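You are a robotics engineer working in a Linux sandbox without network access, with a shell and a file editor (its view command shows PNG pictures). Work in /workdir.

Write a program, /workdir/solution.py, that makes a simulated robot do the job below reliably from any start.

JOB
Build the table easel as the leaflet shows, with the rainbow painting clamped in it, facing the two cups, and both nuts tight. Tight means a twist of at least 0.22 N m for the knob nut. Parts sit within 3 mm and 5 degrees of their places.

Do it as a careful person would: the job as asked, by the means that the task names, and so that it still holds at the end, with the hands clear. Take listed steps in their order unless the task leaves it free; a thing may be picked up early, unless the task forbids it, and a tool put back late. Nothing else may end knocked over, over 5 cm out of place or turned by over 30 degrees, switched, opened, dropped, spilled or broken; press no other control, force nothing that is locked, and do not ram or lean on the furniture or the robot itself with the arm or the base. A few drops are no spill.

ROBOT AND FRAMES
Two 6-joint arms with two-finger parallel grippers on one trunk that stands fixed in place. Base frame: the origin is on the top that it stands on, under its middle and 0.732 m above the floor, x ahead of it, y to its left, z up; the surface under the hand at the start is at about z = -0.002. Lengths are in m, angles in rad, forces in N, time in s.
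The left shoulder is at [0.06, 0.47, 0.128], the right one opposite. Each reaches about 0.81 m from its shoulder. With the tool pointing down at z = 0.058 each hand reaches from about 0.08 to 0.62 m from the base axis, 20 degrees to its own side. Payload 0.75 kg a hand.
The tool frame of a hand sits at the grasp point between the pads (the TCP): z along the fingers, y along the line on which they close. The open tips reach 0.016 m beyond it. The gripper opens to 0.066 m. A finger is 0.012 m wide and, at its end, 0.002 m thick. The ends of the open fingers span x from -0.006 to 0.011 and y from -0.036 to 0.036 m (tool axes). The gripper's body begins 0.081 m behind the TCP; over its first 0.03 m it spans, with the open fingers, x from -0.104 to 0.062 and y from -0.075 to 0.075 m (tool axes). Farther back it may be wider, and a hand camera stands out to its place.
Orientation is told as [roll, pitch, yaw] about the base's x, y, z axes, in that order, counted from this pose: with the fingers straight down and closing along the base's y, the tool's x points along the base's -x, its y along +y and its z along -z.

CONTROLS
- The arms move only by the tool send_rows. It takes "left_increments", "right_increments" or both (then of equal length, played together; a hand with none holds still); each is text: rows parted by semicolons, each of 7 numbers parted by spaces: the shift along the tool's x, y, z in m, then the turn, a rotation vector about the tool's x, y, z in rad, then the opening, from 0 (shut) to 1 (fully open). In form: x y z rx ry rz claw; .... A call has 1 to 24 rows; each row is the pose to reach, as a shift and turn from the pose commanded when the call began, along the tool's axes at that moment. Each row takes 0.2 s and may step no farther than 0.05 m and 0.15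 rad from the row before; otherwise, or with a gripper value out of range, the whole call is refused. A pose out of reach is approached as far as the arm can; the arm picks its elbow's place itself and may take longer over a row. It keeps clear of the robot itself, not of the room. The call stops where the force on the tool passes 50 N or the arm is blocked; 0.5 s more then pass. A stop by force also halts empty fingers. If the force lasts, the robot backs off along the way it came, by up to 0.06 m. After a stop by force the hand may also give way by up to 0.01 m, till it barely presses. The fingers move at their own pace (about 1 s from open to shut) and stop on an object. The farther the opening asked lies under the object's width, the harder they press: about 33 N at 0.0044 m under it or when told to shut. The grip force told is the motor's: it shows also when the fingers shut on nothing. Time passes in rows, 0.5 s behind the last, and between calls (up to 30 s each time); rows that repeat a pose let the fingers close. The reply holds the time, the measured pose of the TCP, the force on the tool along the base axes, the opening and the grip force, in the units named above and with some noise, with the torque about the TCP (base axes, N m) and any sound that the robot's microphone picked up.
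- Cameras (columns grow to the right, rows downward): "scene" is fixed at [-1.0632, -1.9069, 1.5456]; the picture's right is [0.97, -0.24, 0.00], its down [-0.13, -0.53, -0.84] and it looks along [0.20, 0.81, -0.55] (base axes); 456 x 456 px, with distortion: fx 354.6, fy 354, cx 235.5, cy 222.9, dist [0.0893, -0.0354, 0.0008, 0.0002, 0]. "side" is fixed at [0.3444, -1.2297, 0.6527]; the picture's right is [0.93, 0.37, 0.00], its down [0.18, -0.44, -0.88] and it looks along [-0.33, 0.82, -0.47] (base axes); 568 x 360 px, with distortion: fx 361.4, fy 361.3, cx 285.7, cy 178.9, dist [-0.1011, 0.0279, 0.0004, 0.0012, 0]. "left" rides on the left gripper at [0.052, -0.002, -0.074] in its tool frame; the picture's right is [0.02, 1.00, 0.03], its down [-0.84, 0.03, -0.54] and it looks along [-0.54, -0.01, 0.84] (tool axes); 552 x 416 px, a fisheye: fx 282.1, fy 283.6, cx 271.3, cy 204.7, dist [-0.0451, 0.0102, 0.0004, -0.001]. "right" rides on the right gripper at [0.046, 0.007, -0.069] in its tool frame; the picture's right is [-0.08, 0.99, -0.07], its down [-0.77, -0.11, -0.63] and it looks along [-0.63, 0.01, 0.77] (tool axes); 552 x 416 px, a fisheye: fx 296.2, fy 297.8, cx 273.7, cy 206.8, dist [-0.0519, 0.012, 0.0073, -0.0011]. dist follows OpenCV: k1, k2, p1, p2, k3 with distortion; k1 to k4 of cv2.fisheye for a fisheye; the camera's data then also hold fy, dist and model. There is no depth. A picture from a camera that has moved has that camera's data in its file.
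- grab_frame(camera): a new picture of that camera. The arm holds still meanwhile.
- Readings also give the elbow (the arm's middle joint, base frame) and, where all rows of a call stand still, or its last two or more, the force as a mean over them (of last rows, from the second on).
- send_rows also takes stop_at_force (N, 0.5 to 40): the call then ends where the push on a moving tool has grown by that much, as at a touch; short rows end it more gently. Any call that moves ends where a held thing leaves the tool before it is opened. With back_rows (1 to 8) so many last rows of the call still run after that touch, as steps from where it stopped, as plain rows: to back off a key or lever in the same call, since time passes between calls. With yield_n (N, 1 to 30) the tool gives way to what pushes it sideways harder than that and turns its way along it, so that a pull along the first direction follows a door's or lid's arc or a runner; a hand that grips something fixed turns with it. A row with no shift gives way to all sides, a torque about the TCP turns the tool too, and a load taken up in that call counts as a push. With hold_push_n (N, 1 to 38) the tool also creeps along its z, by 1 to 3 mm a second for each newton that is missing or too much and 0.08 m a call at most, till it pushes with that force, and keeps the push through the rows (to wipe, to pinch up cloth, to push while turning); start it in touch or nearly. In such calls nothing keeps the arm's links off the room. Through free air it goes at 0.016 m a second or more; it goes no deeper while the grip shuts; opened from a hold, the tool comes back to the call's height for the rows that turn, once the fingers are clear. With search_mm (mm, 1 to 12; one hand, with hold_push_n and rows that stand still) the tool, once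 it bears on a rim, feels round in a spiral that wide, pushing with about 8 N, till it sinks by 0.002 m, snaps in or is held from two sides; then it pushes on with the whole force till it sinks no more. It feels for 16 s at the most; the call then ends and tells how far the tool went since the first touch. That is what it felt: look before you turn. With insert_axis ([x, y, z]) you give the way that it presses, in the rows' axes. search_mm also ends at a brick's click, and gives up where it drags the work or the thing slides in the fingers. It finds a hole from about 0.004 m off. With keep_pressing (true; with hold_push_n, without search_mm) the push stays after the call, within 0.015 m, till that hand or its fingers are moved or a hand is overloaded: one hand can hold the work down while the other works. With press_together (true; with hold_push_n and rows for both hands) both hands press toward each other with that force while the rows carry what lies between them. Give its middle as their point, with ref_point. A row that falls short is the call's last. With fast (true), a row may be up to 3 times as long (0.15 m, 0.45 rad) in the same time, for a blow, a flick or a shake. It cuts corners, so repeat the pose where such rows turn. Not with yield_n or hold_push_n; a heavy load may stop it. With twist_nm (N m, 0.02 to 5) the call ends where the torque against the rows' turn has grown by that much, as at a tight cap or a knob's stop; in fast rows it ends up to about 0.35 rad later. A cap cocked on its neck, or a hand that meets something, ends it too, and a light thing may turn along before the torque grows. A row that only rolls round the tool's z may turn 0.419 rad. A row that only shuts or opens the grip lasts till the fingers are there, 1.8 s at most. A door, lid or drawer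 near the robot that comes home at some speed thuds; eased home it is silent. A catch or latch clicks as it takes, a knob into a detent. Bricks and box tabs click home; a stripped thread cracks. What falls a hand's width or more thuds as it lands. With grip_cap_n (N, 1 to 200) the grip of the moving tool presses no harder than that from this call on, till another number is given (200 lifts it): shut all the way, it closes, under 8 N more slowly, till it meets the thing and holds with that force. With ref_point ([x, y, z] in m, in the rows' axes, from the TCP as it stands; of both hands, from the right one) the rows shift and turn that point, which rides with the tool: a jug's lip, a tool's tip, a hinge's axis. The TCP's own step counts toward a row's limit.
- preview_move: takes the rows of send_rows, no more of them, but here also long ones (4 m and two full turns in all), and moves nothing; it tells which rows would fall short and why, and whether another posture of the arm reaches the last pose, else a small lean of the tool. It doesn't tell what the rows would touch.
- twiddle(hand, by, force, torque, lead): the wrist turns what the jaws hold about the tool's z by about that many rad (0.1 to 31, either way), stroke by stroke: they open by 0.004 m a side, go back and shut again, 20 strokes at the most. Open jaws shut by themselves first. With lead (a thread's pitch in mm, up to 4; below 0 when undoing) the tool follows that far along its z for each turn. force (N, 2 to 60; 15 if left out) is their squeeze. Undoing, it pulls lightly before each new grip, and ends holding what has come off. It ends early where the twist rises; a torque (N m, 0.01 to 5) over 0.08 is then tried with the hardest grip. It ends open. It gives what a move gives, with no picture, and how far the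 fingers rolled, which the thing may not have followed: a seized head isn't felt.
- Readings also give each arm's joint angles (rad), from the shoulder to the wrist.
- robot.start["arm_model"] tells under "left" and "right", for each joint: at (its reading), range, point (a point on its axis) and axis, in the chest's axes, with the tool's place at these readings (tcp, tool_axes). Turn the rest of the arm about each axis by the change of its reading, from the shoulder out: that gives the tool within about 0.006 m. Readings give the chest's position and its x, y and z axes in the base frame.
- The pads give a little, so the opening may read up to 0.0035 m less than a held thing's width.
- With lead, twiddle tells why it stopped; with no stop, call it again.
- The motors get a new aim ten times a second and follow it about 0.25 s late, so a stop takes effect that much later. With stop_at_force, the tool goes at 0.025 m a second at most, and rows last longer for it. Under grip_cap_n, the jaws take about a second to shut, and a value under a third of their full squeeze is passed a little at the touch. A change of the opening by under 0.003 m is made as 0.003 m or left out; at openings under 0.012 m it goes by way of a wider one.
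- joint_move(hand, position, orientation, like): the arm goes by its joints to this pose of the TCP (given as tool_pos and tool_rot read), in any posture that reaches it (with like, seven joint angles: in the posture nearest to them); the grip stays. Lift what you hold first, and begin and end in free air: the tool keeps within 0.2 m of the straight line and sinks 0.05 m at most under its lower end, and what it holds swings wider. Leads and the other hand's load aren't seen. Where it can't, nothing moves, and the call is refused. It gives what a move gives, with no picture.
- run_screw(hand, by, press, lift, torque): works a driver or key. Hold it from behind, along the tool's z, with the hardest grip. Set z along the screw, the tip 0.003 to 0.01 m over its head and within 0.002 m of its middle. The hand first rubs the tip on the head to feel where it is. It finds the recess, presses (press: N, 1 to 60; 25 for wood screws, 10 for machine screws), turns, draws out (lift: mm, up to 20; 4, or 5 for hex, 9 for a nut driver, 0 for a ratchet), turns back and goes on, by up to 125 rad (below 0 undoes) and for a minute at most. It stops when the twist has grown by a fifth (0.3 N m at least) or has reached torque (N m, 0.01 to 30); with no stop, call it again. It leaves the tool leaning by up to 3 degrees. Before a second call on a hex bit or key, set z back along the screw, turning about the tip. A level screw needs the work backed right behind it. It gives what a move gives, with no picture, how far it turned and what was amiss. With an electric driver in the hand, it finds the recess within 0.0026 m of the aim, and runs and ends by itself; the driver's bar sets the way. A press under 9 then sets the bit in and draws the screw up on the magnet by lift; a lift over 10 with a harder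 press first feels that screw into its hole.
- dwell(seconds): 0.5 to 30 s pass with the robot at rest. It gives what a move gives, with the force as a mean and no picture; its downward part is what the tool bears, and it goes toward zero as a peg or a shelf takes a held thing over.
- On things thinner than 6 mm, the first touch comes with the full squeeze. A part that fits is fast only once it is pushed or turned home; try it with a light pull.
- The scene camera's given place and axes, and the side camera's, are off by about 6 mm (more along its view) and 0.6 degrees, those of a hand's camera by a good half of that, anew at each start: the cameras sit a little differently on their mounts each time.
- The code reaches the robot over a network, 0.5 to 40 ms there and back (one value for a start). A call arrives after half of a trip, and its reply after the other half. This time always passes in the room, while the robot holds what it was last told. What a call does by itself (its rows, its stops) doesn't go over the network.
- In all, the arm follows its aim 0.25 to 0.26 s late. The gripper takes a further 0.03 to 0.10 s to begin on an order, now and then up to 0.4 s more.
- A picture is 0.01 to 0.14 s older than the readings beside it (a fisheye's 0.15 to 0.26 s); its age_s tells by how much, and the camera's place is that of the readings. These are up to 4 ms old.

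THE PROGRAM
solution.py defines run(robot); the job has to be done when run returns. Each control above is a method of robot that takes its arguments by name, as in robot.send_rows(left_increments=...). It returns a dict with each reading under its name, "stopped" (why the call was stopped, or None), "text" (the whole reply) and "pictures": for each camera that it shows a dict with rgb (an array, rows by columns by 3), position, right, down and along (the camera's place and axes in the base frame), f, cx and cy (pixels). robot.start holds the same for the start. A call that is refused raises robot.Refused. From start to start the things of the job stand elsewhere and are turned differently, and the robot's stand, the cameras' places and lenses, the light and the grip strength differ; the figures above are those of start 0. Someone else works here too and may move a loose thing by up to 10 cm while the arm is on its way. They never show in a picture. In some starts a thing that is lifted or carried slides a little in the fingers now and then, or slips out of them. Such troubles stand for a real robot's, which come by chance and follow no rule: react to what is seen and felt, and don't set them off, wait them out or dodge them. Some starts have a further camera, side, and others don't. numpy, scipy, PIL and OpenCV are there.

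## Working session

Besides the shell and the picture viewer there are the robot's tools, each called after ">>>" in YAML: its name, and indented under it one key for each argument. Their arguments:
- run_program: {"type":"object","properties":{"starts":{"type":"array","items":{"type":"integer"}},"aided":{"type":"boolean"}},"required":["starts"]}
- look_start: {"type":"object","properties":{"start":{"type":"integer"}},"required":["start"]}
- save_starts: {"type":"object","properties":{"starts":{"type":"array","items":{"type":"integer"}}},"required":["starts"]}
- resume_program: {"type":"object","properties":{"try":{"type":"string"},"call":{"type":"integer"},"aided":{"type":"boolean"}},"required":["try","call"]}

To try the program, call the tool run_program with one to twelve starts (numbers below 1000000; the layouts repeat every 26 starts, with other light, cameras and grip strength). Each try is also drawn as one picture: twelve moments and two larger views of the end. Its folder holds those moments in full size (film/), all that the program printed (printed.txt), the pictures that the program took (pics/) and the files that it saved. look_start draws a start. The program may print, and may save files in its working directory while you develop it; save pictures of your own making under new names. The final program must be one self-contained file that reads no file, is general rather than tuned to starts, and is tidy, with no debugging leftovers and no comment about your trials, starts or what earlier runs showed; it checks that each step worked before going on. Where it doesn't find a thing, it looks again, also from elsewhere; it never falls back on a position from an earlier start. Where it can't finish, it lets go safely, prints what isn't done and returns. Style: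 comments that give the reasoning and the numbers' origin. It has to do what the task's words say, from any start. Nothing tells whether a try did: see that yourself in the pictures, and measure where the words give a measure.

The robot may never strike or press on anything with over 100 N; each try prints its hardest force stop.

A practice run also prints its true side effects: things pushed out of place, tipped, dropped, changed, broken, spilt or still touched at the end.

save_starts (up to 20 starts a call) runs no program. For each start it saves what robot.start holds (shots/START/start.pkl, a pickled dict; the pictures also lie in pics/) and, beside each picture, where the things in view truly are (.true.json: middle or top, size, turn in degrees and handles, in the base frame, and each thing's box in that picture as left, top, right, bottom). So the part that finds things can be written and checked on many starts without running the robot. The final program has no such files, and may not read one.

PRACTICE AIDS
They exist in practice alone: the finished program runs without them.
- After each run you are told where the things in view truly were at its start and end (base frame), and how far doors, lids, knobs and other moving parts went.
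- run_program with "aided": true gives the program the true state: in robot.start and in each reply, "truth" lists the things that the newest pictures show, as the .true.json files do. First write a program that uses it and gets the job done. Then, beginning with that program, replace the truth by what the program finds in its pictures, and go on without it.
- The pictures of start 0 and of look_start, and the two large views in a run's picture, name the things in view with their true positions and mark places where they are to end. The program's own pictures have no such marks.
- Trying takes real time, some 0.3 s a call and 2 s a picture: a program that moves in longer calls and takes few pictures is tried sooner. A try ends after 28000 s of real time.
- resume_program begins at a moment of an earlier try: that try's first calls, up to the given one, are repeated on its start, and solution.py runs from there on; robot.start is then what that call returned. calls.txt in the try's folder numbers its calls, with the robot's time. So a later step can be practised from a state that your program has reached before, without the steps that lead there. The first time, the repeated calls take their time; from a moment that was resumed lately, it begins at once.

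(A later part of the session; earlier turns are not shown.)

```bash
cd /workdir && ls src tools exp && wc -l src/*
```

```text
exp:
cal4.py
common.py
e1.py
e2.py
e3.py
e4.py
e5.py
e6.py
j1.py
j2.py
j3.py
j4.py
j5.py
j6.py
j7.py
j8.py
old_kin.py
one.py
phys.py
s1.py

src:
a_geom.py
b_kin.py
c_solids.py
d_parts.py
e_belief.py
f_vision.py
g_find.py
h_arm.py
i_space.py
j_plan.py
k_look.py
l_hand.py
m_job.py

tools:
basepath.py
build.py
dev.py
dims.py
ed.py
hooks.py
lay.py
lg
lgs
lq
mk.sh
mo.py
off.py
plan.py
py
res
score.py
sheet.py
truth.py
view.py
why.py
why_grasp.py
   133 src/a_geom.py
    83 src/b_kin.py
   141 src/c_solids.py
    65 src/d_parts.py
   208 src/e_belief.py
   332 src/f_vision.py
   211 src/g_find.py
   191 src/h_arm.py
   130 src/i_space.py
   314 src/j_plan.py
   180 src/k_look.py
   325 src/l_hand.py
   316 src/m_job.py
  2629 total
```

```bash
cd /workdir && cat src/l_hand.py
```

```text
# ----------------------------------------------------------------------------
# Taking, setting down and fitting parts
# ----------------------------------------------------------------------------

IN_HAND = ((0.7, 0.7), (5, 8), (8, 30))      # mm and degrees by which a held part may have slid
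FLIPS = {"painting": 0, "clamp bar": 6 * MM}      # turned over about this height, they have nearly the same outline


def touches(point, headings, leans, rolls):
    """Poses of the tool with the shut tips at a point, and the hand leaning by so many degrees toward each heading."""
    return np.array([pose(rot((a + math.pi / 2) * Z) @ rot(lean * DEG * X) @ TOOL_DOWN, point) @ roll @ shift(*-TIP)
                     for a in headings for lean in leans for roll in ring(rolls)])


class Fitter(Bench):
    setbacks = 0       # how often the step in hand has failed

    def handling(self, part, *custom):
        """After a setback the costs are shaken up, so that the same thing isn't tried again and again."""
        handling = Handling(part, self.arms, self.ground, *custom)
        handling.holding += self.random.uniform(0, 0.5 * min(self.setbacks, 4), handling.holding.shape)
        return handling

    def reach(self, arm, part, hold, opening, out, beyond=0.0, push=4 * MM):
        """Bring the tool to a pose on a part, looking twice more on the way in. Tells how far short it stopped."""
        if arm.other.release is None:
            self.park(arm.other)
        arm.grip(opening)
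        self.go(arm, arm.postures(moved(part.T @ hold, STANDOFF * out))[0])
        for _ in range(2):
            picture = arm.picture()
            self.review(picture, but=[part])
            quality = self.track(picture, part, AT_REST[:1 if part.seat else 2])
            if quality is not None and quality < 0.4 and not part.seat:
                raise Trouble(f"the {part.name} is no longer where it was")
            start = moved(part.T @ hold, STANDOFF * out)
            if max(arm.miss(start, [PAD], out)) > 2 * MM:
                arm.settle(start, -out, [PAD], 1 * MM)
        arm.release = opening
        return STANDOFF - arm.glide(start, -out, STANDOFF + beyond, 8 * MM, push)

    def pinch(self, part, arm, grasp):
        size = self.belief.size
        hold = part.kind.grasps(size)[grasp]
        LOG("take", arm.side, part.name, part.kind.pads[grasp][:3, 3] * 1e3, hold[:3, 2], hold[:3, 0])
        if self.reach(arm, part, hold, part.kind.openings(size)[grasp], withdrawal(part.T @ hold)) < 3 * MM:
            arm.shut()
        LOG("gone", gap(part.T @ hold, arm.T) * 1e3, "width", round(arm.width * 1e3, 1))
        # The pads give by up to 3.5 mm.
        if not -4.5 * MM < arm.width - part.kind.widths[grasp] * size < 1 * MM:
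            raise Trouble(f"the fingers didn't close on the {part.name}")

    def take(self, part, arm, grasp):
        """Pinch a part and count it as the hand's load. Closing centres it between the pads and squares it to them."""
        self.pinch(part, arm, grasp)
        pad = scaled(part.kind.pads[grasp], self.belief.size)
        actual = pad @ small(gap(np.eye(4), inv(part.T @ pad) @ arm.T @ shift(*PAD)) * [1, 0, 1, 0, 1, 0])
        part.put(arm.T @ shift(*PAD) @ inv(actual), spread((1.5, 0.3, 1.5), (1.5, 2, 1), actual), arm)
        arm.load = part

    def pick_up(self, handling, costs):
        """Lift a part off the table by the cheapest grasp. Tells the arm."""
        arm, grasp = handling.best(costs)
        try:
            self.take(handling.part, arm, grasp)
        except Trouble:
            handling.part.tumbled = True      # it may lie otherwise than it seemed
            raise
        arm.straight(moved(arm.T, 1.5 * STANDOFF * Z))
        self.check_hold(arm)
        return arm

    def check_hold(self, arm, picture=None):
        picture = picture or arm.picture()
        self.review(picture, but=[arm.load])
        return self.track(picture, arm.load, IN_HAND)

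    def let_go(self, arm):
        """Open the hand and draw it back."""
        opening, arm.load, arm.release = arm.release, None, None
        arm.wish = arm.posture      # take the push off first, or the hand would spring forward
        arm.grip(opening)
        arm.straight(moved(arm.T, STANDOFF * withdrawal(arm.T)), 0.2)

    def set_down(self, arm, T):
        part = arm.load
        self.go(arm, arm.postures(moved(T, 1.5 * STANDOFF * Z) @ inv(part.value))[0])
        self.check_hold(arm)
        start = moved(T, 10 * MM * Z) @ inv(part.value)
        arm.settle(start, -Z, [PAD], 2 * MM)
        arm.glide(start, -Z, 11 * MM, 4 * MM, push=3 * MM)
        Rest(part.shape, T[2, :3]).put(part, T, 3, 3)
        self.let_go(arm)

    def put_aside(self, arm):
        """Set down what the hand holds, however it holds it."""
        self.park(arm.other)
        handling = self.handling(arm.load, arm.load.kind.alike @ inv(arm.load.value), arm.release)
        handling.holding[self.arms.index(arm.other)] = np.inf
        spot, costs = handling.stopover(self.random)
        self.set_down(handling.best(costs)[0], spot)

    def ways_out(self, part):
        """Slides that give a part more room and easier reach (0.35 m from a shoulder), best first: the ends of two legs."""
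        def outside(cells):
            return (sides[:, :2] @ cells.T + sides[:, 2:]).max(0)

        body, ground, slides = part.body, self.ground, Chart([], (-0.25,) * 2, (0.25,) * 2, 5 * MM)
        sides = ConvexHull(body.world(part.shape.corners)[:, :2]).equations
        spared = ground.gaps(ground.clutter + 15 * MM, self.belief.fixed) - 15 * MM      # rather nudge the kit than the leaflet
        taken = ground.chart.grid[ground.gaps(spared, self.belief.bodies(but=[part])) <= 0]
        taken = taken[(outside(taken) > 10 * MM) & (outside(taken) < 0.3)]      # right beside it lies its own shadow
        gaps = np.array([[outside(taken - by).min(initial=0.03) for by in row] for row in slides.grid])
        bend, end = self.random.normal(0, 0.05, (50000, 2)), self.random.uniform(-0.22, 0.22, (50000, 2))
        gaps = slides.read(gaps, np.r_[np.linspace(0, bend, 15), np.linspace(bend, end, 25)])
        # How far something reaches into the part's track, 1 being its middle. Up to 0.6, it is only nudged aside.
        into = gaps / outside(body.middle[None, :2])
        nudge, shove = [np.maximum(into.max(0) - np.maximum(into[0], least), 0) for least in (-0.1, 0.6)]
        out = cdist(body.middle[:2] + end, [arm.kin.shoulder[:2] for arm in self.arms])
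        out = out.max(1) if part.needs_both_hands else out.min(1)
        length = np.hypot(*bend.T) + np.hypot(*(end - bend).T)
        order = np.argsort(0.15 * nudge + shove - 2 * gaps[-1] + abs(out - 0.35) + 0.3 * length)
        while len(order):
            yield np.c_[[bend[order[0]], end[order[0]]], [0, 0]]
            order = order[np.hypot(*(end[order] - end[order[0]]).T) > 25 * MM]

    def drag(self, part):
        """Slide a part that no hand can take where it lies, under the shut fingertips."""
        body, ways = part.body, list(self.ways_out(part))[:40]
        level = Rest(part.shape, np.sign(part.T[2, 1]) * Y)
        flat = [level.at(body.middle[:2] + legs[1, :2], heading(part.T[:3, :3] @ level.R[0]), self.belief.size) for legs in ways]
        legs = next((legs for legs, T in zip(ways, flat) if not part.needs_both_hands or len(self.ways_to_raise(part, T)) > 20), ways[0])
        plumb = body.middle * [1, 1, 0] + np.outer(np.arange(0, 0.2, 0.5 * MM), Z)
        top = plumb[body.distance(plumb) < 0][-1]
        tools = inv(part.T) @ touches(top + 8 * MM * Z, np.arange(12) * math.pi / 6, (10, 28, 42, 52), 4)
        handling = self.handling(part, tools)
        costs = handling.at([moved(part.T, by) for by in (0 * Z, *legs)], [0 * Z]).max(0) + handling.slant([part.T])[0]
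        arm, k = handling.best(costs + handling.holding)
        LOG("drag", arm.side, part.name, legs.ravel() * 1e3, (part.T @ tools[k])[:3, 2])
        self.reach(arm, part, tools[k], 0.0, Z, 14 * MM)
        part.put(moved(part.T, legs[-1]), spread(6, 10))
        part.tumbled = True
        for T in [moved(arm.sent, by) for by in legs]:
            arm.straight(T, 0.2)
        self.let_go(arm)

    def ways_to_raise(self, part, T):
        """The ways to tip a painting that lies at T onto an edge: the cost, its poses, and each hand's arm, pose and edge."""
        half, up, askew = PAINTING.high * self.belief.size, np.sign(T[2, 1]) * Y, np.arange(-3, 4) * 14 * DEG
        ways = []
        for edge in (X, -X, Z, -Z) if T[2, :3] @ up > math.cos(8 * DEG) else ():
            pivot = shift(*-half * (edge + up))
            poses = [T @ moved(pivot, 2 * half[1] * math.sin(a) * edge) @ turn(a * np.cross(edge, up)) @ inv(pivot)
                     for a in np.linspace(0, math.pi / 2, 21)]
            roles = []
            for face, low, rolls, track in ((-edge, 1.5 * MM, 4, [T] * len(poses)), (edge, 0, 2, poses)):
                point = (half + 4 * MM) * face - low * up
                path = np.array([apply(T, point + STANDOFF * face)] + [apply(stage, point) for stage in track[::2]])
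                tools = touches(path[1], heading(T[:3, :3] @ face) + askew, (35, 40, 44, 48), rolls)
                tools = np.array([shift(*by) @ tools for by in path - path[1]])
                first, last = self.handling(part, inv(T) @ tools[1]), self.handling(part, inv(poses[-1]) @ tools[-1])
                costs = first.at([moved(T, by) for by in path - path[1]], [0 * Z]).max(0) + first.holding + last.holding
                costs += np.repeat(askew ** 2, 4 * rolls) + (self.ground.chart.read(self.ground.clutter, path[:2]) < 5 * MM).mean()
                roles.append([(costs[a, k], arm, first.grasps[k], face, *arm.balls(arm.postures(tools[:, k])[0], 0))
                              for a, arm in enumerate(self.arms) for k in np.argsort(costs[a])[:12] if np.isfinite(costs[a, k])])
            for one, two in itertools.product(*roles):
                if one[1] is not two[1] and min((cdist(a, b) - one[5][:, None] - two[5]).min() for a, b in zip(one[4], two[4])) > 8 * MM:
                    ways.append((one[0] + two[0], inv(T) @ poses, one[1:4], two[1:4]))
        return ways

    def stand_up(self, part, poses, *hands):
        """Tip a lying painting onto an edge with the shut tips of both hands, since it is wider than a hand opens.

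        One stands behind that edge as a stop. The other presses the painting against it, and lifts the opposite edge by friction.
        """
        for (arm, hold, face), beyond in zip(hands, (4 * MM, 22 * MM)):
            LOG("stand up", arm.side, face, (part.T @ hold)[:3, 2:].T.ravel())
            self.reach(arm, part, hold, 0.0, part.T[:3, :3] @ face, beyond, 9 * MM)
        # At first both arms yield to the squeeze. As the table takes it over from the stop, less lead is needed.
        tip, sent = apply(hold, TIP) - 4 * MM * face, apply(arm.sent, TIP)
        aims = tip + np.outer(1 - 0.6 * np.linspace(0, 1, len(poses)) ** 2, apply(inv(part.T), sent) - tip)
        path = np.array([moved(arm.sent, apply(part.T @ T, aim) - sent) for T, aim in zip(poses, aims)])
        part.put(part.T @ poses[-1], spread(6, 5))
        part.tumbled = True
        for some in np.split(np.arange(len(poses)), 7):
            arm.play(arm.postures(path[some])[0])
            LOG("  tip", *[gap(arm.T, arm.sent)[:3] * 1e3 for arm, _, _ in hands], DEV['reply'][arm.side + '_contact_force'], TR('paint'))
        for arm, _, _ in hands:
            self.let_go(arm)

    def fetch(self, seats):
        """Take up the part, with the grasp, that suits one of these seats best. Tells the arm and the seat."""
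        kind = seats[0].kind
        loose = [part for part in self.parts if part.kind is kind and not part.seat]
        if not any(part.known for part in loose):
            self.search(loose[0])
        # Of two alike parts, the one farther in goes first, and to the seat that is farther from the other one.
        known = sorted((part for part in loose if part.known), key=lambda part: abs(part.T[1, 3]))
        part = known[self.setbacks // 2 % len(known)]
        seat = max(seats, key=lambda seat: sum(norm(gap(seat.T, other.T)[:3]) for other in known if other is not part))
        for _ in range(6):
            self.inspect(part)
            handling = self.handling(part)
            here = handling.on_table(part.T) + handling.holding
            finish = handling.in_seat(seat).min(0)
            spot, by_table = handling.stopover(self.random, here, finish)
            LOG("fetch", part.name, "direct", (here + finish).min(), "by table", by_table.min(), "here", here.min(), "finish", finish.min())
            if (here + finish).min() < by_table.min():
                return self.pick_up(handling, here + finish), seat
            if np.isfinite(by_table.min()) or not np.isfinite(finish.min()):
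                self.set_down(self.pick_up(handling, by_table), spot)
            elif part.needs_both_hands and (ways := self.ways_to_raise(part, part.T)):
                self.stand_up(part, *min(ways, key=lambda way: way[0])[1:])
            else:
                self.drag(part)
        raise Trouble(f"no grasp of the {part.name} suits its place")

    def doubt(self, part, seat):
        """How unsure it is, across the way in, where a held part's guides are against what they are to meet."""
        across, doubts = np.eye(3) - np.outer(seat.way, seat.way), []
        for point, host in zip(seat.guides(seat.before(seat.depth)), [host.part for host in seat.hosts] or [self.base]):
            A = across @ twists(shift(*-point))[:3] @ (part.jacobian() - host.jacobian())
            doubts.append(math.sqrt(np.trace(A @ self.belief.cov @ A.T)))
        return max(doubts)

    def watch(self, arm, seat, eyes):
        """Have the other hand look at the held part and its seat together: then the arms' errors drop out."""
        mouth = seat.guides(seat.before(seat.depth))
        points = (mouth[:, None] + 14 * MM * np.vstack([np.eye(3), -np.eye(3)])).reshape(-1, 3)
        picture = self.view(points, 0.11 + norm(mouth[-1] - mouth[0]) / 3, elevation=(5, 70), unlike=eyes[-2:]) or arm.picture()
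        eyes.append(picture.eye)
        self.check_hold(arm, picture)

    def carry(self, arm, seat):
        """Bring the held part before its seat, in that one of its alike poses which suits the arm best."""
        part, space = arm.load, Space(arm, self.ground, but=[arm.load], other_arm=False)
        stages = np.array([seat.before(back) for back in np.linspace(0, seat.depth + STANDOFF, 6)])
        postures, margin = arm.postures(stages[:, None] @ part.kind.alike @ inv(part.value))
        # The balls that stand for the hand are up to 2 mm stouter than it is.
        gaps = np.min([space.clearance(stage, arm.release, reaching_in=True) for stage in postures], 0) + 2 * MM
        costs = strain(margin.min(0) + 0.03) + np.where(gaps > 0, 2 * MM / (abs(gaps) + 0.2 * MM), np.inf)
        if not np.isfinite(costs.min()):
            raise Trouble(f"as it is held now, the {part.name} can't be put in")
        part.relabel(inv(part.kind.alike[costs.argmin()]))
        self.go(arm, postures[-1, costs.argmin()])

    def check_face(self, arm):
        """Some parts show only from the front which way up they are. So the other hand has a look from there."""
        part = arm.load
        flip = shift(z=2 * FLIPS[part.name] * self.belief.size) @ turn(math.pi * Y)
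        picture = self.close_up(part, (-5, 20), side=-part.T[:3, 1]) or self.close_up(part, (20, 50), side=-part.T[:3, 1])
        if not picture:
            raise Trouble(f"no hand finds a place to look at the {part.name}'s front from")
        quality = self.track(picture, part, IN_HAND) or 0
        part.relabel(flip)
        flipped = self.track(picture, part, IN_HAND) or 0
        LOG("face", part.name, round(quality, 2), round(flipped, 2), unit(part.body.local(picture.eye)))
        if flipped > quality + 0.05:
            raise Trouble(f"the {part.name} is upside down")
        part.relabel(flip)

    def insert(self, arm, seat):
        """Put the held part into its seat. Where it meets an edge on the way, back off and look again."""
        def tool(back, aside=0.0):
            return moved(seat.before(back), aside * self.base.T[:3, 1]) @ inv(part.value)

        self.carry(arm, seat)
        part, eyes, run_up = arm.load, [], 5 * MM
        if part.name in FLIPS:
            self.check_face(arm)
        for _ in range(6):
            self.check_hold(arm)
            for look in range(5):
                guides = seat.guides(part.value)
                across, along = arm.miss(tool(seat.depth + run_up), guides, seat.way)
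                LOG("insert miss", round(across * 1e3, 1), round(along * 1e3, 1), "doubt", round(self.doubt(part, seat) * 1e3, 2))
                if self.base.missed:
                    self.inspect(self.base)
                    across = np.inf
                if across > 15 * MM:
                    self.park(arm.other)
                    self.carry(arm, seat)
                    guides = seat.guides(part.value)
                if across > 0.7 * MM or along > 3 * MM:
                    arm.settle(tool(seat.depth + run_up), seat.way, guides, (0.5 if look else 1.5) * MM)
                if look and across < 3 * MM and self.doubt(part, seat) < (0.4 + 0.15 * look) * MM:
                    break
                self.watch(arm, seat, eyes)
            for end, aside in seat.narrows * self.belief.size:
                gone = arm.glide(tool(seat.depth, aside), seat.way, end, 3 * MM, push=6 * MM)
                LOG("entered", round(gone * 1e3, 1), "of", round(end * 1e3, 1))
                if gone < end - 1 * MM:
                    break
            else:
                part.seat, seat.part, seat.checked = seat, part, False
                arm.glide(tool(0, aside / 2), seat.way, 1 * MM, 8 * MM)
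                LOG("short", np.array(seat.offset()) * 1e3)
                return self.leave(arm)
            LOG("blocked at", gap(seat.before(seat.depth), part.T) * 1e3, DEV['reply'][arm.side + '_contact_force'], arm.other.picture() and '')
            arm.straight(tool(seat.depth + run_up), 0.1)
            self.unsettle()
        raise Trouble(f"the {part.name} doesn't go in")

    def leave(self, arm):
        """Let go of a part that has gone in."""
        arm.load.seat.expect(max(arm.load.seat.offset()[0], 0))
        self.unsettle()
        self.let_go(arm)

    def press(self, seat):
        """Push a peg home with the shut fingertips."""
        end = PEG.low[2] * self.belief.size * Z
        tools = np.array([pose(rot(a * Z) @ rot(lean * DEG * X), end - 3 * MM * Z) @ roll @ shift(*-TIP)
                          for a in np.arange(16) * math.pi / 8 for lean in (20, 35, 50) for roll in ring(2)])
        handling = self.handling(seat.part, tools)
        arm, k = handling.best(handling.at([seat.part.T], [-STANDOFF * seat.way])[0] + handling.holding)
        LOG("press", arm.side, tools[k][:3, 2])
        # The tips start 3 mm off the peg, and go on to 2.5 mm beyond where it should end, as the upright yields.
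        self.reach(arm, seat.part, tools[k], 0.0, -seat.way, seat.offset()[0] + 5.5 * MM, push=7 * MM)
        arm.straight(moved(arm.T, -6 * MM * seat.way), 0.1)
        self.let_go(arm)
        seat.expect(0)
        self.unsettle()
```

```bash
cd /workdir && cat src/h_arm.py src/b_kin.py
```

```text
# ----------------------------------------------------------------------------
# Driving an arm
# ----------------------------------------------------------------------------

class Trouble(Exception):
    """A step didn't go as meant."""


OPEN = 66 * MM
# How far each joint comes to rest short of its command, in rad: by friction, and by weight
# (a steady part, and a part per m of lever). Fitted to readings against commands.
FRICTION = np.array([5.5, 9, 8.3, 3, 2.5, 7]) / 1000
DROOP = np.array([[0, -10.5, 16, 0, -2, 0], [0, 63, -13, 117, 102, 0]]) / 1000


class Arm(ArmModel):
    """All poses and postures given to an Arm are true ones; it works out what to tell the motors."""

    def __init__(self, robot, belief, side):
        super().__init__(belief, robot.start, side)
        self.robot, self.other, self.load, self.opening = robot, None, None, OPEN
        self.lead = np.zeros(6)      # how far each joint's command is ahead of it, to overcome its friction
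        self.release = None       # while the fingers are at a part: the opening that frees them
        self.lose_aim()

    def order(self, q):
        return q - self.error(q) - DROOP[0] - DROOP[1] * self.levers(q) + self.lead + self.trim

    @property
    def sent(self):
        """Where the tool would be if nothing held it back."""
        return self.root @ self.kin.forward(self.wish)

    def lose_aim(self):
        """Rows count from the last commanded pose, which isn't told: after a stop it is about the measured one."""
        self.wish, self.trim = self.posture, np.zeros(6)
        self.aim, self.aim_known = self.kin.forward(self.q), False

    def regain_aim(self):
        if not self.aim_known:
            self.lose_aim()
            self.aim = self.kin.forward(self.order(self.wish))
            self.call("joint_move", hand=self.side, position=self.aim[:3, 3].tolist(), orientation=to_rpy(self.aim),
                      like=self.kin.to_reading(self.order(self.wish)))
            self.aim_known = True

    def call(self, control, **arguments):
        try:
            reply = getattr(self.robot, control)(**arguments)
        except self.robot.Refused as refusal:
            raise Trouble(f"{control} was refused: {refusal}") from None
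        for arm in (self, self.other):
            arm.q = arm.kin.from_reading(reply[arm.side + "_joint angles"])
            arm.width = reply[arm.side + "_width"]
        stopped = reply["stopped"] or "out of reach" * ("out of reach" in reply["text"])
        if stopped:
            self.lose_aim()
        if self.load and self.width < 2 * MM:
            part, self.load = self.load, None
            part.fall()
            raise Trouble(f"the {part.name} slipped out of the {self.side} hand")
        if stopped and not ("twist_nm" in arguments and ("torque grew" in stopped or "left the tool" in stopped)):
            raise Trouble(f"the {self.side} arm was stopped: {stopped}")
        return reply

    def play(self, postures, **options):
        """One row for each posture, or more where a step would be too long for a row."""
        aims = [self.aim]
        for q in postures:
            self.lead, self.wish = np.clip(self.lead + 3 * (q - self.wish), -FRICTION, FRICTION), q
            last, aim = aims[-1], self.kin.forward(self.order(q))
            n = 1 + int(max(norm(gap(last, aim)[:3]) / 0.049, norm(gap(last, aim)[3:]) / 0.148))
            aims += [between(last, aim, (i + 1) / n) for i in range(n)]
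        for some in np.array_split(aims[1:], math.ceil(len(aims[1:]) / 21)):
            rows, self.aim = self.rows(some, self.opening), some[-1]
            self.call("send_rows", **rows, **options)

    def rows(self, aims, opening):
        rows, turned = [], np.zeros(3)
        for T in inv(self.aim) @ aims:
            # Past a half turn, the rotation vector has to go on growing instead of flipping.
            turned = min(rotvec(T), rotvec(T) - 2 * math.pi * unit(rotvec(T)), key=lambda vector: norm(vector - turned))
            rows.append(" ".join(f"{value:.6f}" for value in (*T[:3, 3], *turned, opening / OPEN)))
        return {self.side + "_increments": "; ".join(rows)}

    def allowed(self, q, opening):
        """Will the robot let the hand come here, with 4 mm to spare toward its own foot?"""
        T = self.kin.forward(q - self.error(q))
        if not -0.06 < self.kin.elbow_room(T) < 0:
            return self.kin.elbow_room(T) >= 0
        way = list(self.kin.forward(np.linspace(self.q, q, 9)[1:-1]))
        way += [T, moved(T, 4 * MM * unit(self.kin.shoulder * [1, 1, 0] - T[:3, 3]))]
        return f" {len(way)} (row" not in self.robot.preview_move(**self.rows(way, opening))["text"]      # it lists the short rows

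    def follow(self, postures, pace=1.0):
        """Through these postures, easing in and out; a pace of 1 is 0.2 m or 0.65 rad a second."""
        ends = [self.wish, *postures]
        path = np.vstack([np.linspace(a, b, 2 + int(norm(b - a) / 0.01)) for a, b in zip(ends, ends[1:])])
        T = self.kin.forward(path)
        turns = Rotation.from_matrix(T[1:, :3, :3] @ T[:-1, :3, :3].transpose(0, 2, 1)).magnitude()
        rows = np.r_[0, np.cumsum(np.maximum(np.linalg.norm(np.diff(T[:, :3, 3], axis=0), axis=1) / 0.04, turns / 0.13))]
        count = np.arange(int(rows[-1] / pace) + 3)
        share = np.cumsum(np.minimum(np.minimum(count, count[::-1]) + 1, 3))
        picked = np.array([np.interp(share / share[-1] * rows[-1], rows, joint) for joint in path.T]).T
        # The last row is repeated so that the arm is at rest for a picture, which is 0.26 s old.
        self.play([*picked, picked[-1]])

    def line(self, start, end):
        steps = np.linspace(0, 1, 2 + int(norm(gap(start, end)[:3]) / 0.01 + norm(gap(start, end)[3:]) / 0.1))
        return self.postures(np.array([between(start, end, t) for t in steps]))

    def straight(self, T, pace=0.3):
        postures, margin = self.line(self.sent, T)
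        if margin.min() < -0.03 or abs(np.diff(postures, axis=0)).max() > 1:
            raise Trouble(f"the {self.side} arm can't reach that far")
        self.follow(postures, pace)

    def grip(self, opening, **options):
        self.opening = min(opening, OPEN)
        self.play([self.wish] * 2, **options)

    def shut(self, force=200):
        self.grip(0, grip_cap_n=force)

    def roll(self, angle, **options):
        """Turn the last joint alone; such rows may be 0.419 rad long."""
        aims = [self.aim @ turn(a * Z) for a in np.linspace(0, angle, 2 + int(abs(angle) / 0.4))[1:]]
        rows, self.aim, self.wish = self.rows(aims, self.opening), aims[-1], self.wish + angle * np.eye(6)[5]
        return self.call("send_rows", **rows, **options)

    def miss(self, T, points, way):
        """How far points of the tool are from where T would put them: across a direction, and along it."""
        off = apply(T, points) - apply(self.T, points)
        return np.linalg.norm(off - np.outer(off @ way, way), axis=1).max(), abs(off @ way).max()

    def settle(self, T, way, points, within):
        """Come to rest at T, arriving along a direction, with these points of the tool that near their line.

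        Small corrections vanish in the joints' friction. So the same short approach is repeated, in which
        every joint moves, and its end is corrected by what the last one missed.
        """
        for attempt in range(10):
            q = self.postures(T)[0]
            for distance in np.array([15, 20, 26, 34]) * MM:
                back = self.postures(moved(T, -distance * way))[0] - q
                back = np.copysign(np.maximum(abs(back), 0.012 + 2 * FRICTION), back)
                if min((apply(T, points) - apply(self.root @ self.kin.forward(q + back), points)) @ way) > 10 * MM:
                    break
            self.play([(self.wish + q + back) / 2] + [q + back * share for share in (1, 1, 0.55, 0.25, 0.08, 0, 0)])
            across, along = self.miss(T, points, way)
            if across < within * (1 + 0.1 * attempt) and along < 2 * MM:
                break
            self.trim = self.trim + (q - self.posture) * max(0.5, 0.9 ** (1 + 2 * attempt))
            if gap(T, self.root @ self.kin.forward(q + self.trim))[:3] @ way > 10 * MM:
                self.trim = np.zeros(6)
                self.play([q + back] * 2)
                raise Trouble(f"something is in the {self.side} hand's way")
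        LOG("settle", attempt + 1, round(across * 1e3, 1), round(along * 1e3, 1))

    def glide(self, start, way, distance, step, push=5 * MM):
        """Go on along the line from start, correcting sideways after each step. Tells how far along it got.

        The arm is a spring of about 1.5 N a mm. It is blocked where its command leads by push and the last
        5 mm of that have hardly moved it: friction alone makes it trail, but not stand.
        """
        sent, trace = gap(start, self.sent)[:3] @ way, []
        while True:
            gone = gap(start, self.T)[:3] @ way
            trace.append((sent, gone))
            stands = len(trace) > 1 and gone - np.interp(sent - 5 * MM, *zip(*trace)) < 1.5 * MM
            if gone > distance - 0.6 * MM or sent - gone > (push if stands else push + 5 * MM):
                return gone
            self.trim = self.trim + 0.5 * (self.postures(moved(start, way * gone))[0] - self.posture)
            more = np.clip(distance - gone, 1.5 * MM, step if sent - gone < 3 * MM else 2 * MM)
            rows = sent + more * np.linspace(0, 1, 2 + int(more / (3 * MM)))[1:]
            self.play(self.postures(np.array([moved(start, way * row) for row in rows]))[0])
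            sent += more
            LOG("  glide", round(sent * 1e3, 1), (gap(start, self.T) * 1e3).round(1), DEV['reply'][self.side + '_contact_force'], level=2)

    def picture(self):
        data = self.robot.grab_frame(camera=self.side)["pictures"][self.side]
        centres, radii = self.other.balls(self.other.posture, self.other.width)
        return Picture(data, self, (centres[0], radii)).locate()

    def above(self, inward, reach=0.25, height=0.29, tilt=0, roll=0):
        """A posture with the hand high and pointing down, turned so many degrees toward the other arm."""
        R = rot(-np.sign(self.kin.shoulder[1]) * inward * DEG * Z)
        T = pose(R @ rot(-tilt * DEG * Y) @ TOOL_DOWN @ rot(roll * DEG * Z), self.kin.shoulder * [1, 1, 0] + R @ [reach, 0, height])
        return self.kin.solve(T)[0]


# ----------------------------------------------------------------------------
# Kinematics
# ----------------------------------------------------------------------------

class Kinematics:
    """Closed-form model of one arm, measured off robot.start["arm_model"].

    Angles q are the six true joints, all counted as on the right arm (the left
    is its mirror image): waist, shoulder, elbow, forearm roll, wrist pitch, roll.
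    """

    JOINTS = [0, 1, 3, 4, 5, 6]          # the third of the seven readings is rigid

    def __init__(self, model, chest):
        point, axis = np.array(model["point"]), np.array(model["axis"])
        mirror = np.sign(axis[0, 2])
        self.sign = np.array([mirror, 1, 1, mirror, 1, mirror])
        self.shoulder = point[1] + chest
        upper, fore = point[3] - point[1], point[5] - point[3]
        self.upper, self.fore = norm(upper), norm(fore)
        self.hand = norm(model["tcp"] - point[5])
        self.low, self.high = np.array(model["range"])[self.JOINTS].T
        q = self.from_reading(model["at"])
        out = np.array([math.cos(q[0]), math.sin(q[0]), 0])
        self.bend = math.atan2(upper @ out, upper[2]) - q[1]    # the upper arm is cranked

    def from_reading(self, angles):
        return np.array(angles)[self.JOINTS] * self.sign

    def to_reading(self, q):
        return np.insert(q * self.sign, 2, 0.0).tolist()

    def chain(self, q):
        """Tool pose, elbow, wrist and the six axes, for one posture or a stack of them."""
        def about(axis, angle):
            return rots(np.multiply.outer(angle, axis))

        q = np.asarray(q).T
        waist = about(Z, q[0])
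        elbow = self.shoulder + waist @ about(Y, q[1] + self.bend) @ Z * self.upper
        fore = waist @ about(Y, q[1] + q[2])
        wrist = elbow + fore @ Z * self.fore
        rolled = fore @ about(Z, q[3])
        R = rolled @ about(Y, q[4]) @ about(Z, q[5])
        T = np.zeros(R.shape[:-2] + (4, 4))
        T[..., :3, :3], T[..., :3, 3], T[..., 3, 3] = R, wrist + R @ Z * self.hand, 1
        return T, elbow, wrist, [waist @ Z, waist @ Y, waist @ Y, fore @ Z, rolled @ Y, R @ Z]

    def forward(self, q):
        return self.chain(q)[0]

    def joint_twists(self, q):
        """6 x 6: what a small turn of each joint does, as a twist about the origin."""
        _, elbow, wrist, axes = self.chain(q)
        points = [self.shoulder, self.shoulder, elbow, wrist, wrist, wrist]
        return np.c_[np.cross(points, axes), axes].T

    def elbow_room(self, T):
        """Below zero where the robot may refuse to bring the hand this near to its own foot (mapped with preview_move)."""
        return np.linalg.norm(T[..., :3, 3] - 0.08 * T[..., :3, 2] - self.shoulder + 0.09 * Z, axis=-1) - 0.215

    def solve(self, T, offset=0.0):
        """Joint angles (elbow up, wrist bent forward) for one pose or a stack of them, and the margin in rad
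        to the nearest limit; the margin is below zero out of reach. The limits shift with the joints' offset."""
        R = T[..., :3, :3]
        w = T[..., :3, 3] - self.hand * R[..., 2] - self.shoulder
        waist = np.arctan2(w[..., 1], w[..., 0])
        out = np.hypot(w[..., 0], w[..., 1])
        cosine = (out ** 2 + w[..., 2] ** 2 - self.upper ** 2 - self.fore ** 2) / (2 * self.upper * self.fore)
        fold = np.arccos(np.clip(cosine, -1, 0.98))       # stretched right out, the elbow could flip over
        lean = np.arctan2(out, w[..., 2]) - np.arctan2(self.fore * np.sin(fold), self.upper + self.fore * np.cos(fold))
        cw, sw, cf, sf = np.cos(waist), np.sin(waist), np.cos(lean + fold), np.sin(lean + fold)
        fore = np.stack([np.stack([cw * cf, sw * cf, -sf], -1), np.stack([-sw, cw, 0 * sw], -1),
                         np.stack([cw * sf, sw * sf, cf], -1)], -2)
        W = fore @ R
        q = np.stack([waist, lean - self.bend, fold + self.bend, np.arctan2(W[..., 1, 2], W[..., 0, 2]),
                      np.arccos(np.clip(W[..., 2, 2], -1, 1)), np.arctan2(W[..., 2, 1], -W[..., 2, 0])], -1)
        margin = np.minimum(q - offset - self.low, self.high + offset - q).min(-1)
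        # With the arm or the wrist nearly straight, small moves need large joint turns: limits too.
        margin = np.minimum(margin, (q[..., 4] - 0.15) / 2)
        return q, np.minimum(margin, np.where(cosine < 0.98, (fold - 0.15) / 2, 2.5 * (0.99 - cosine)))
```

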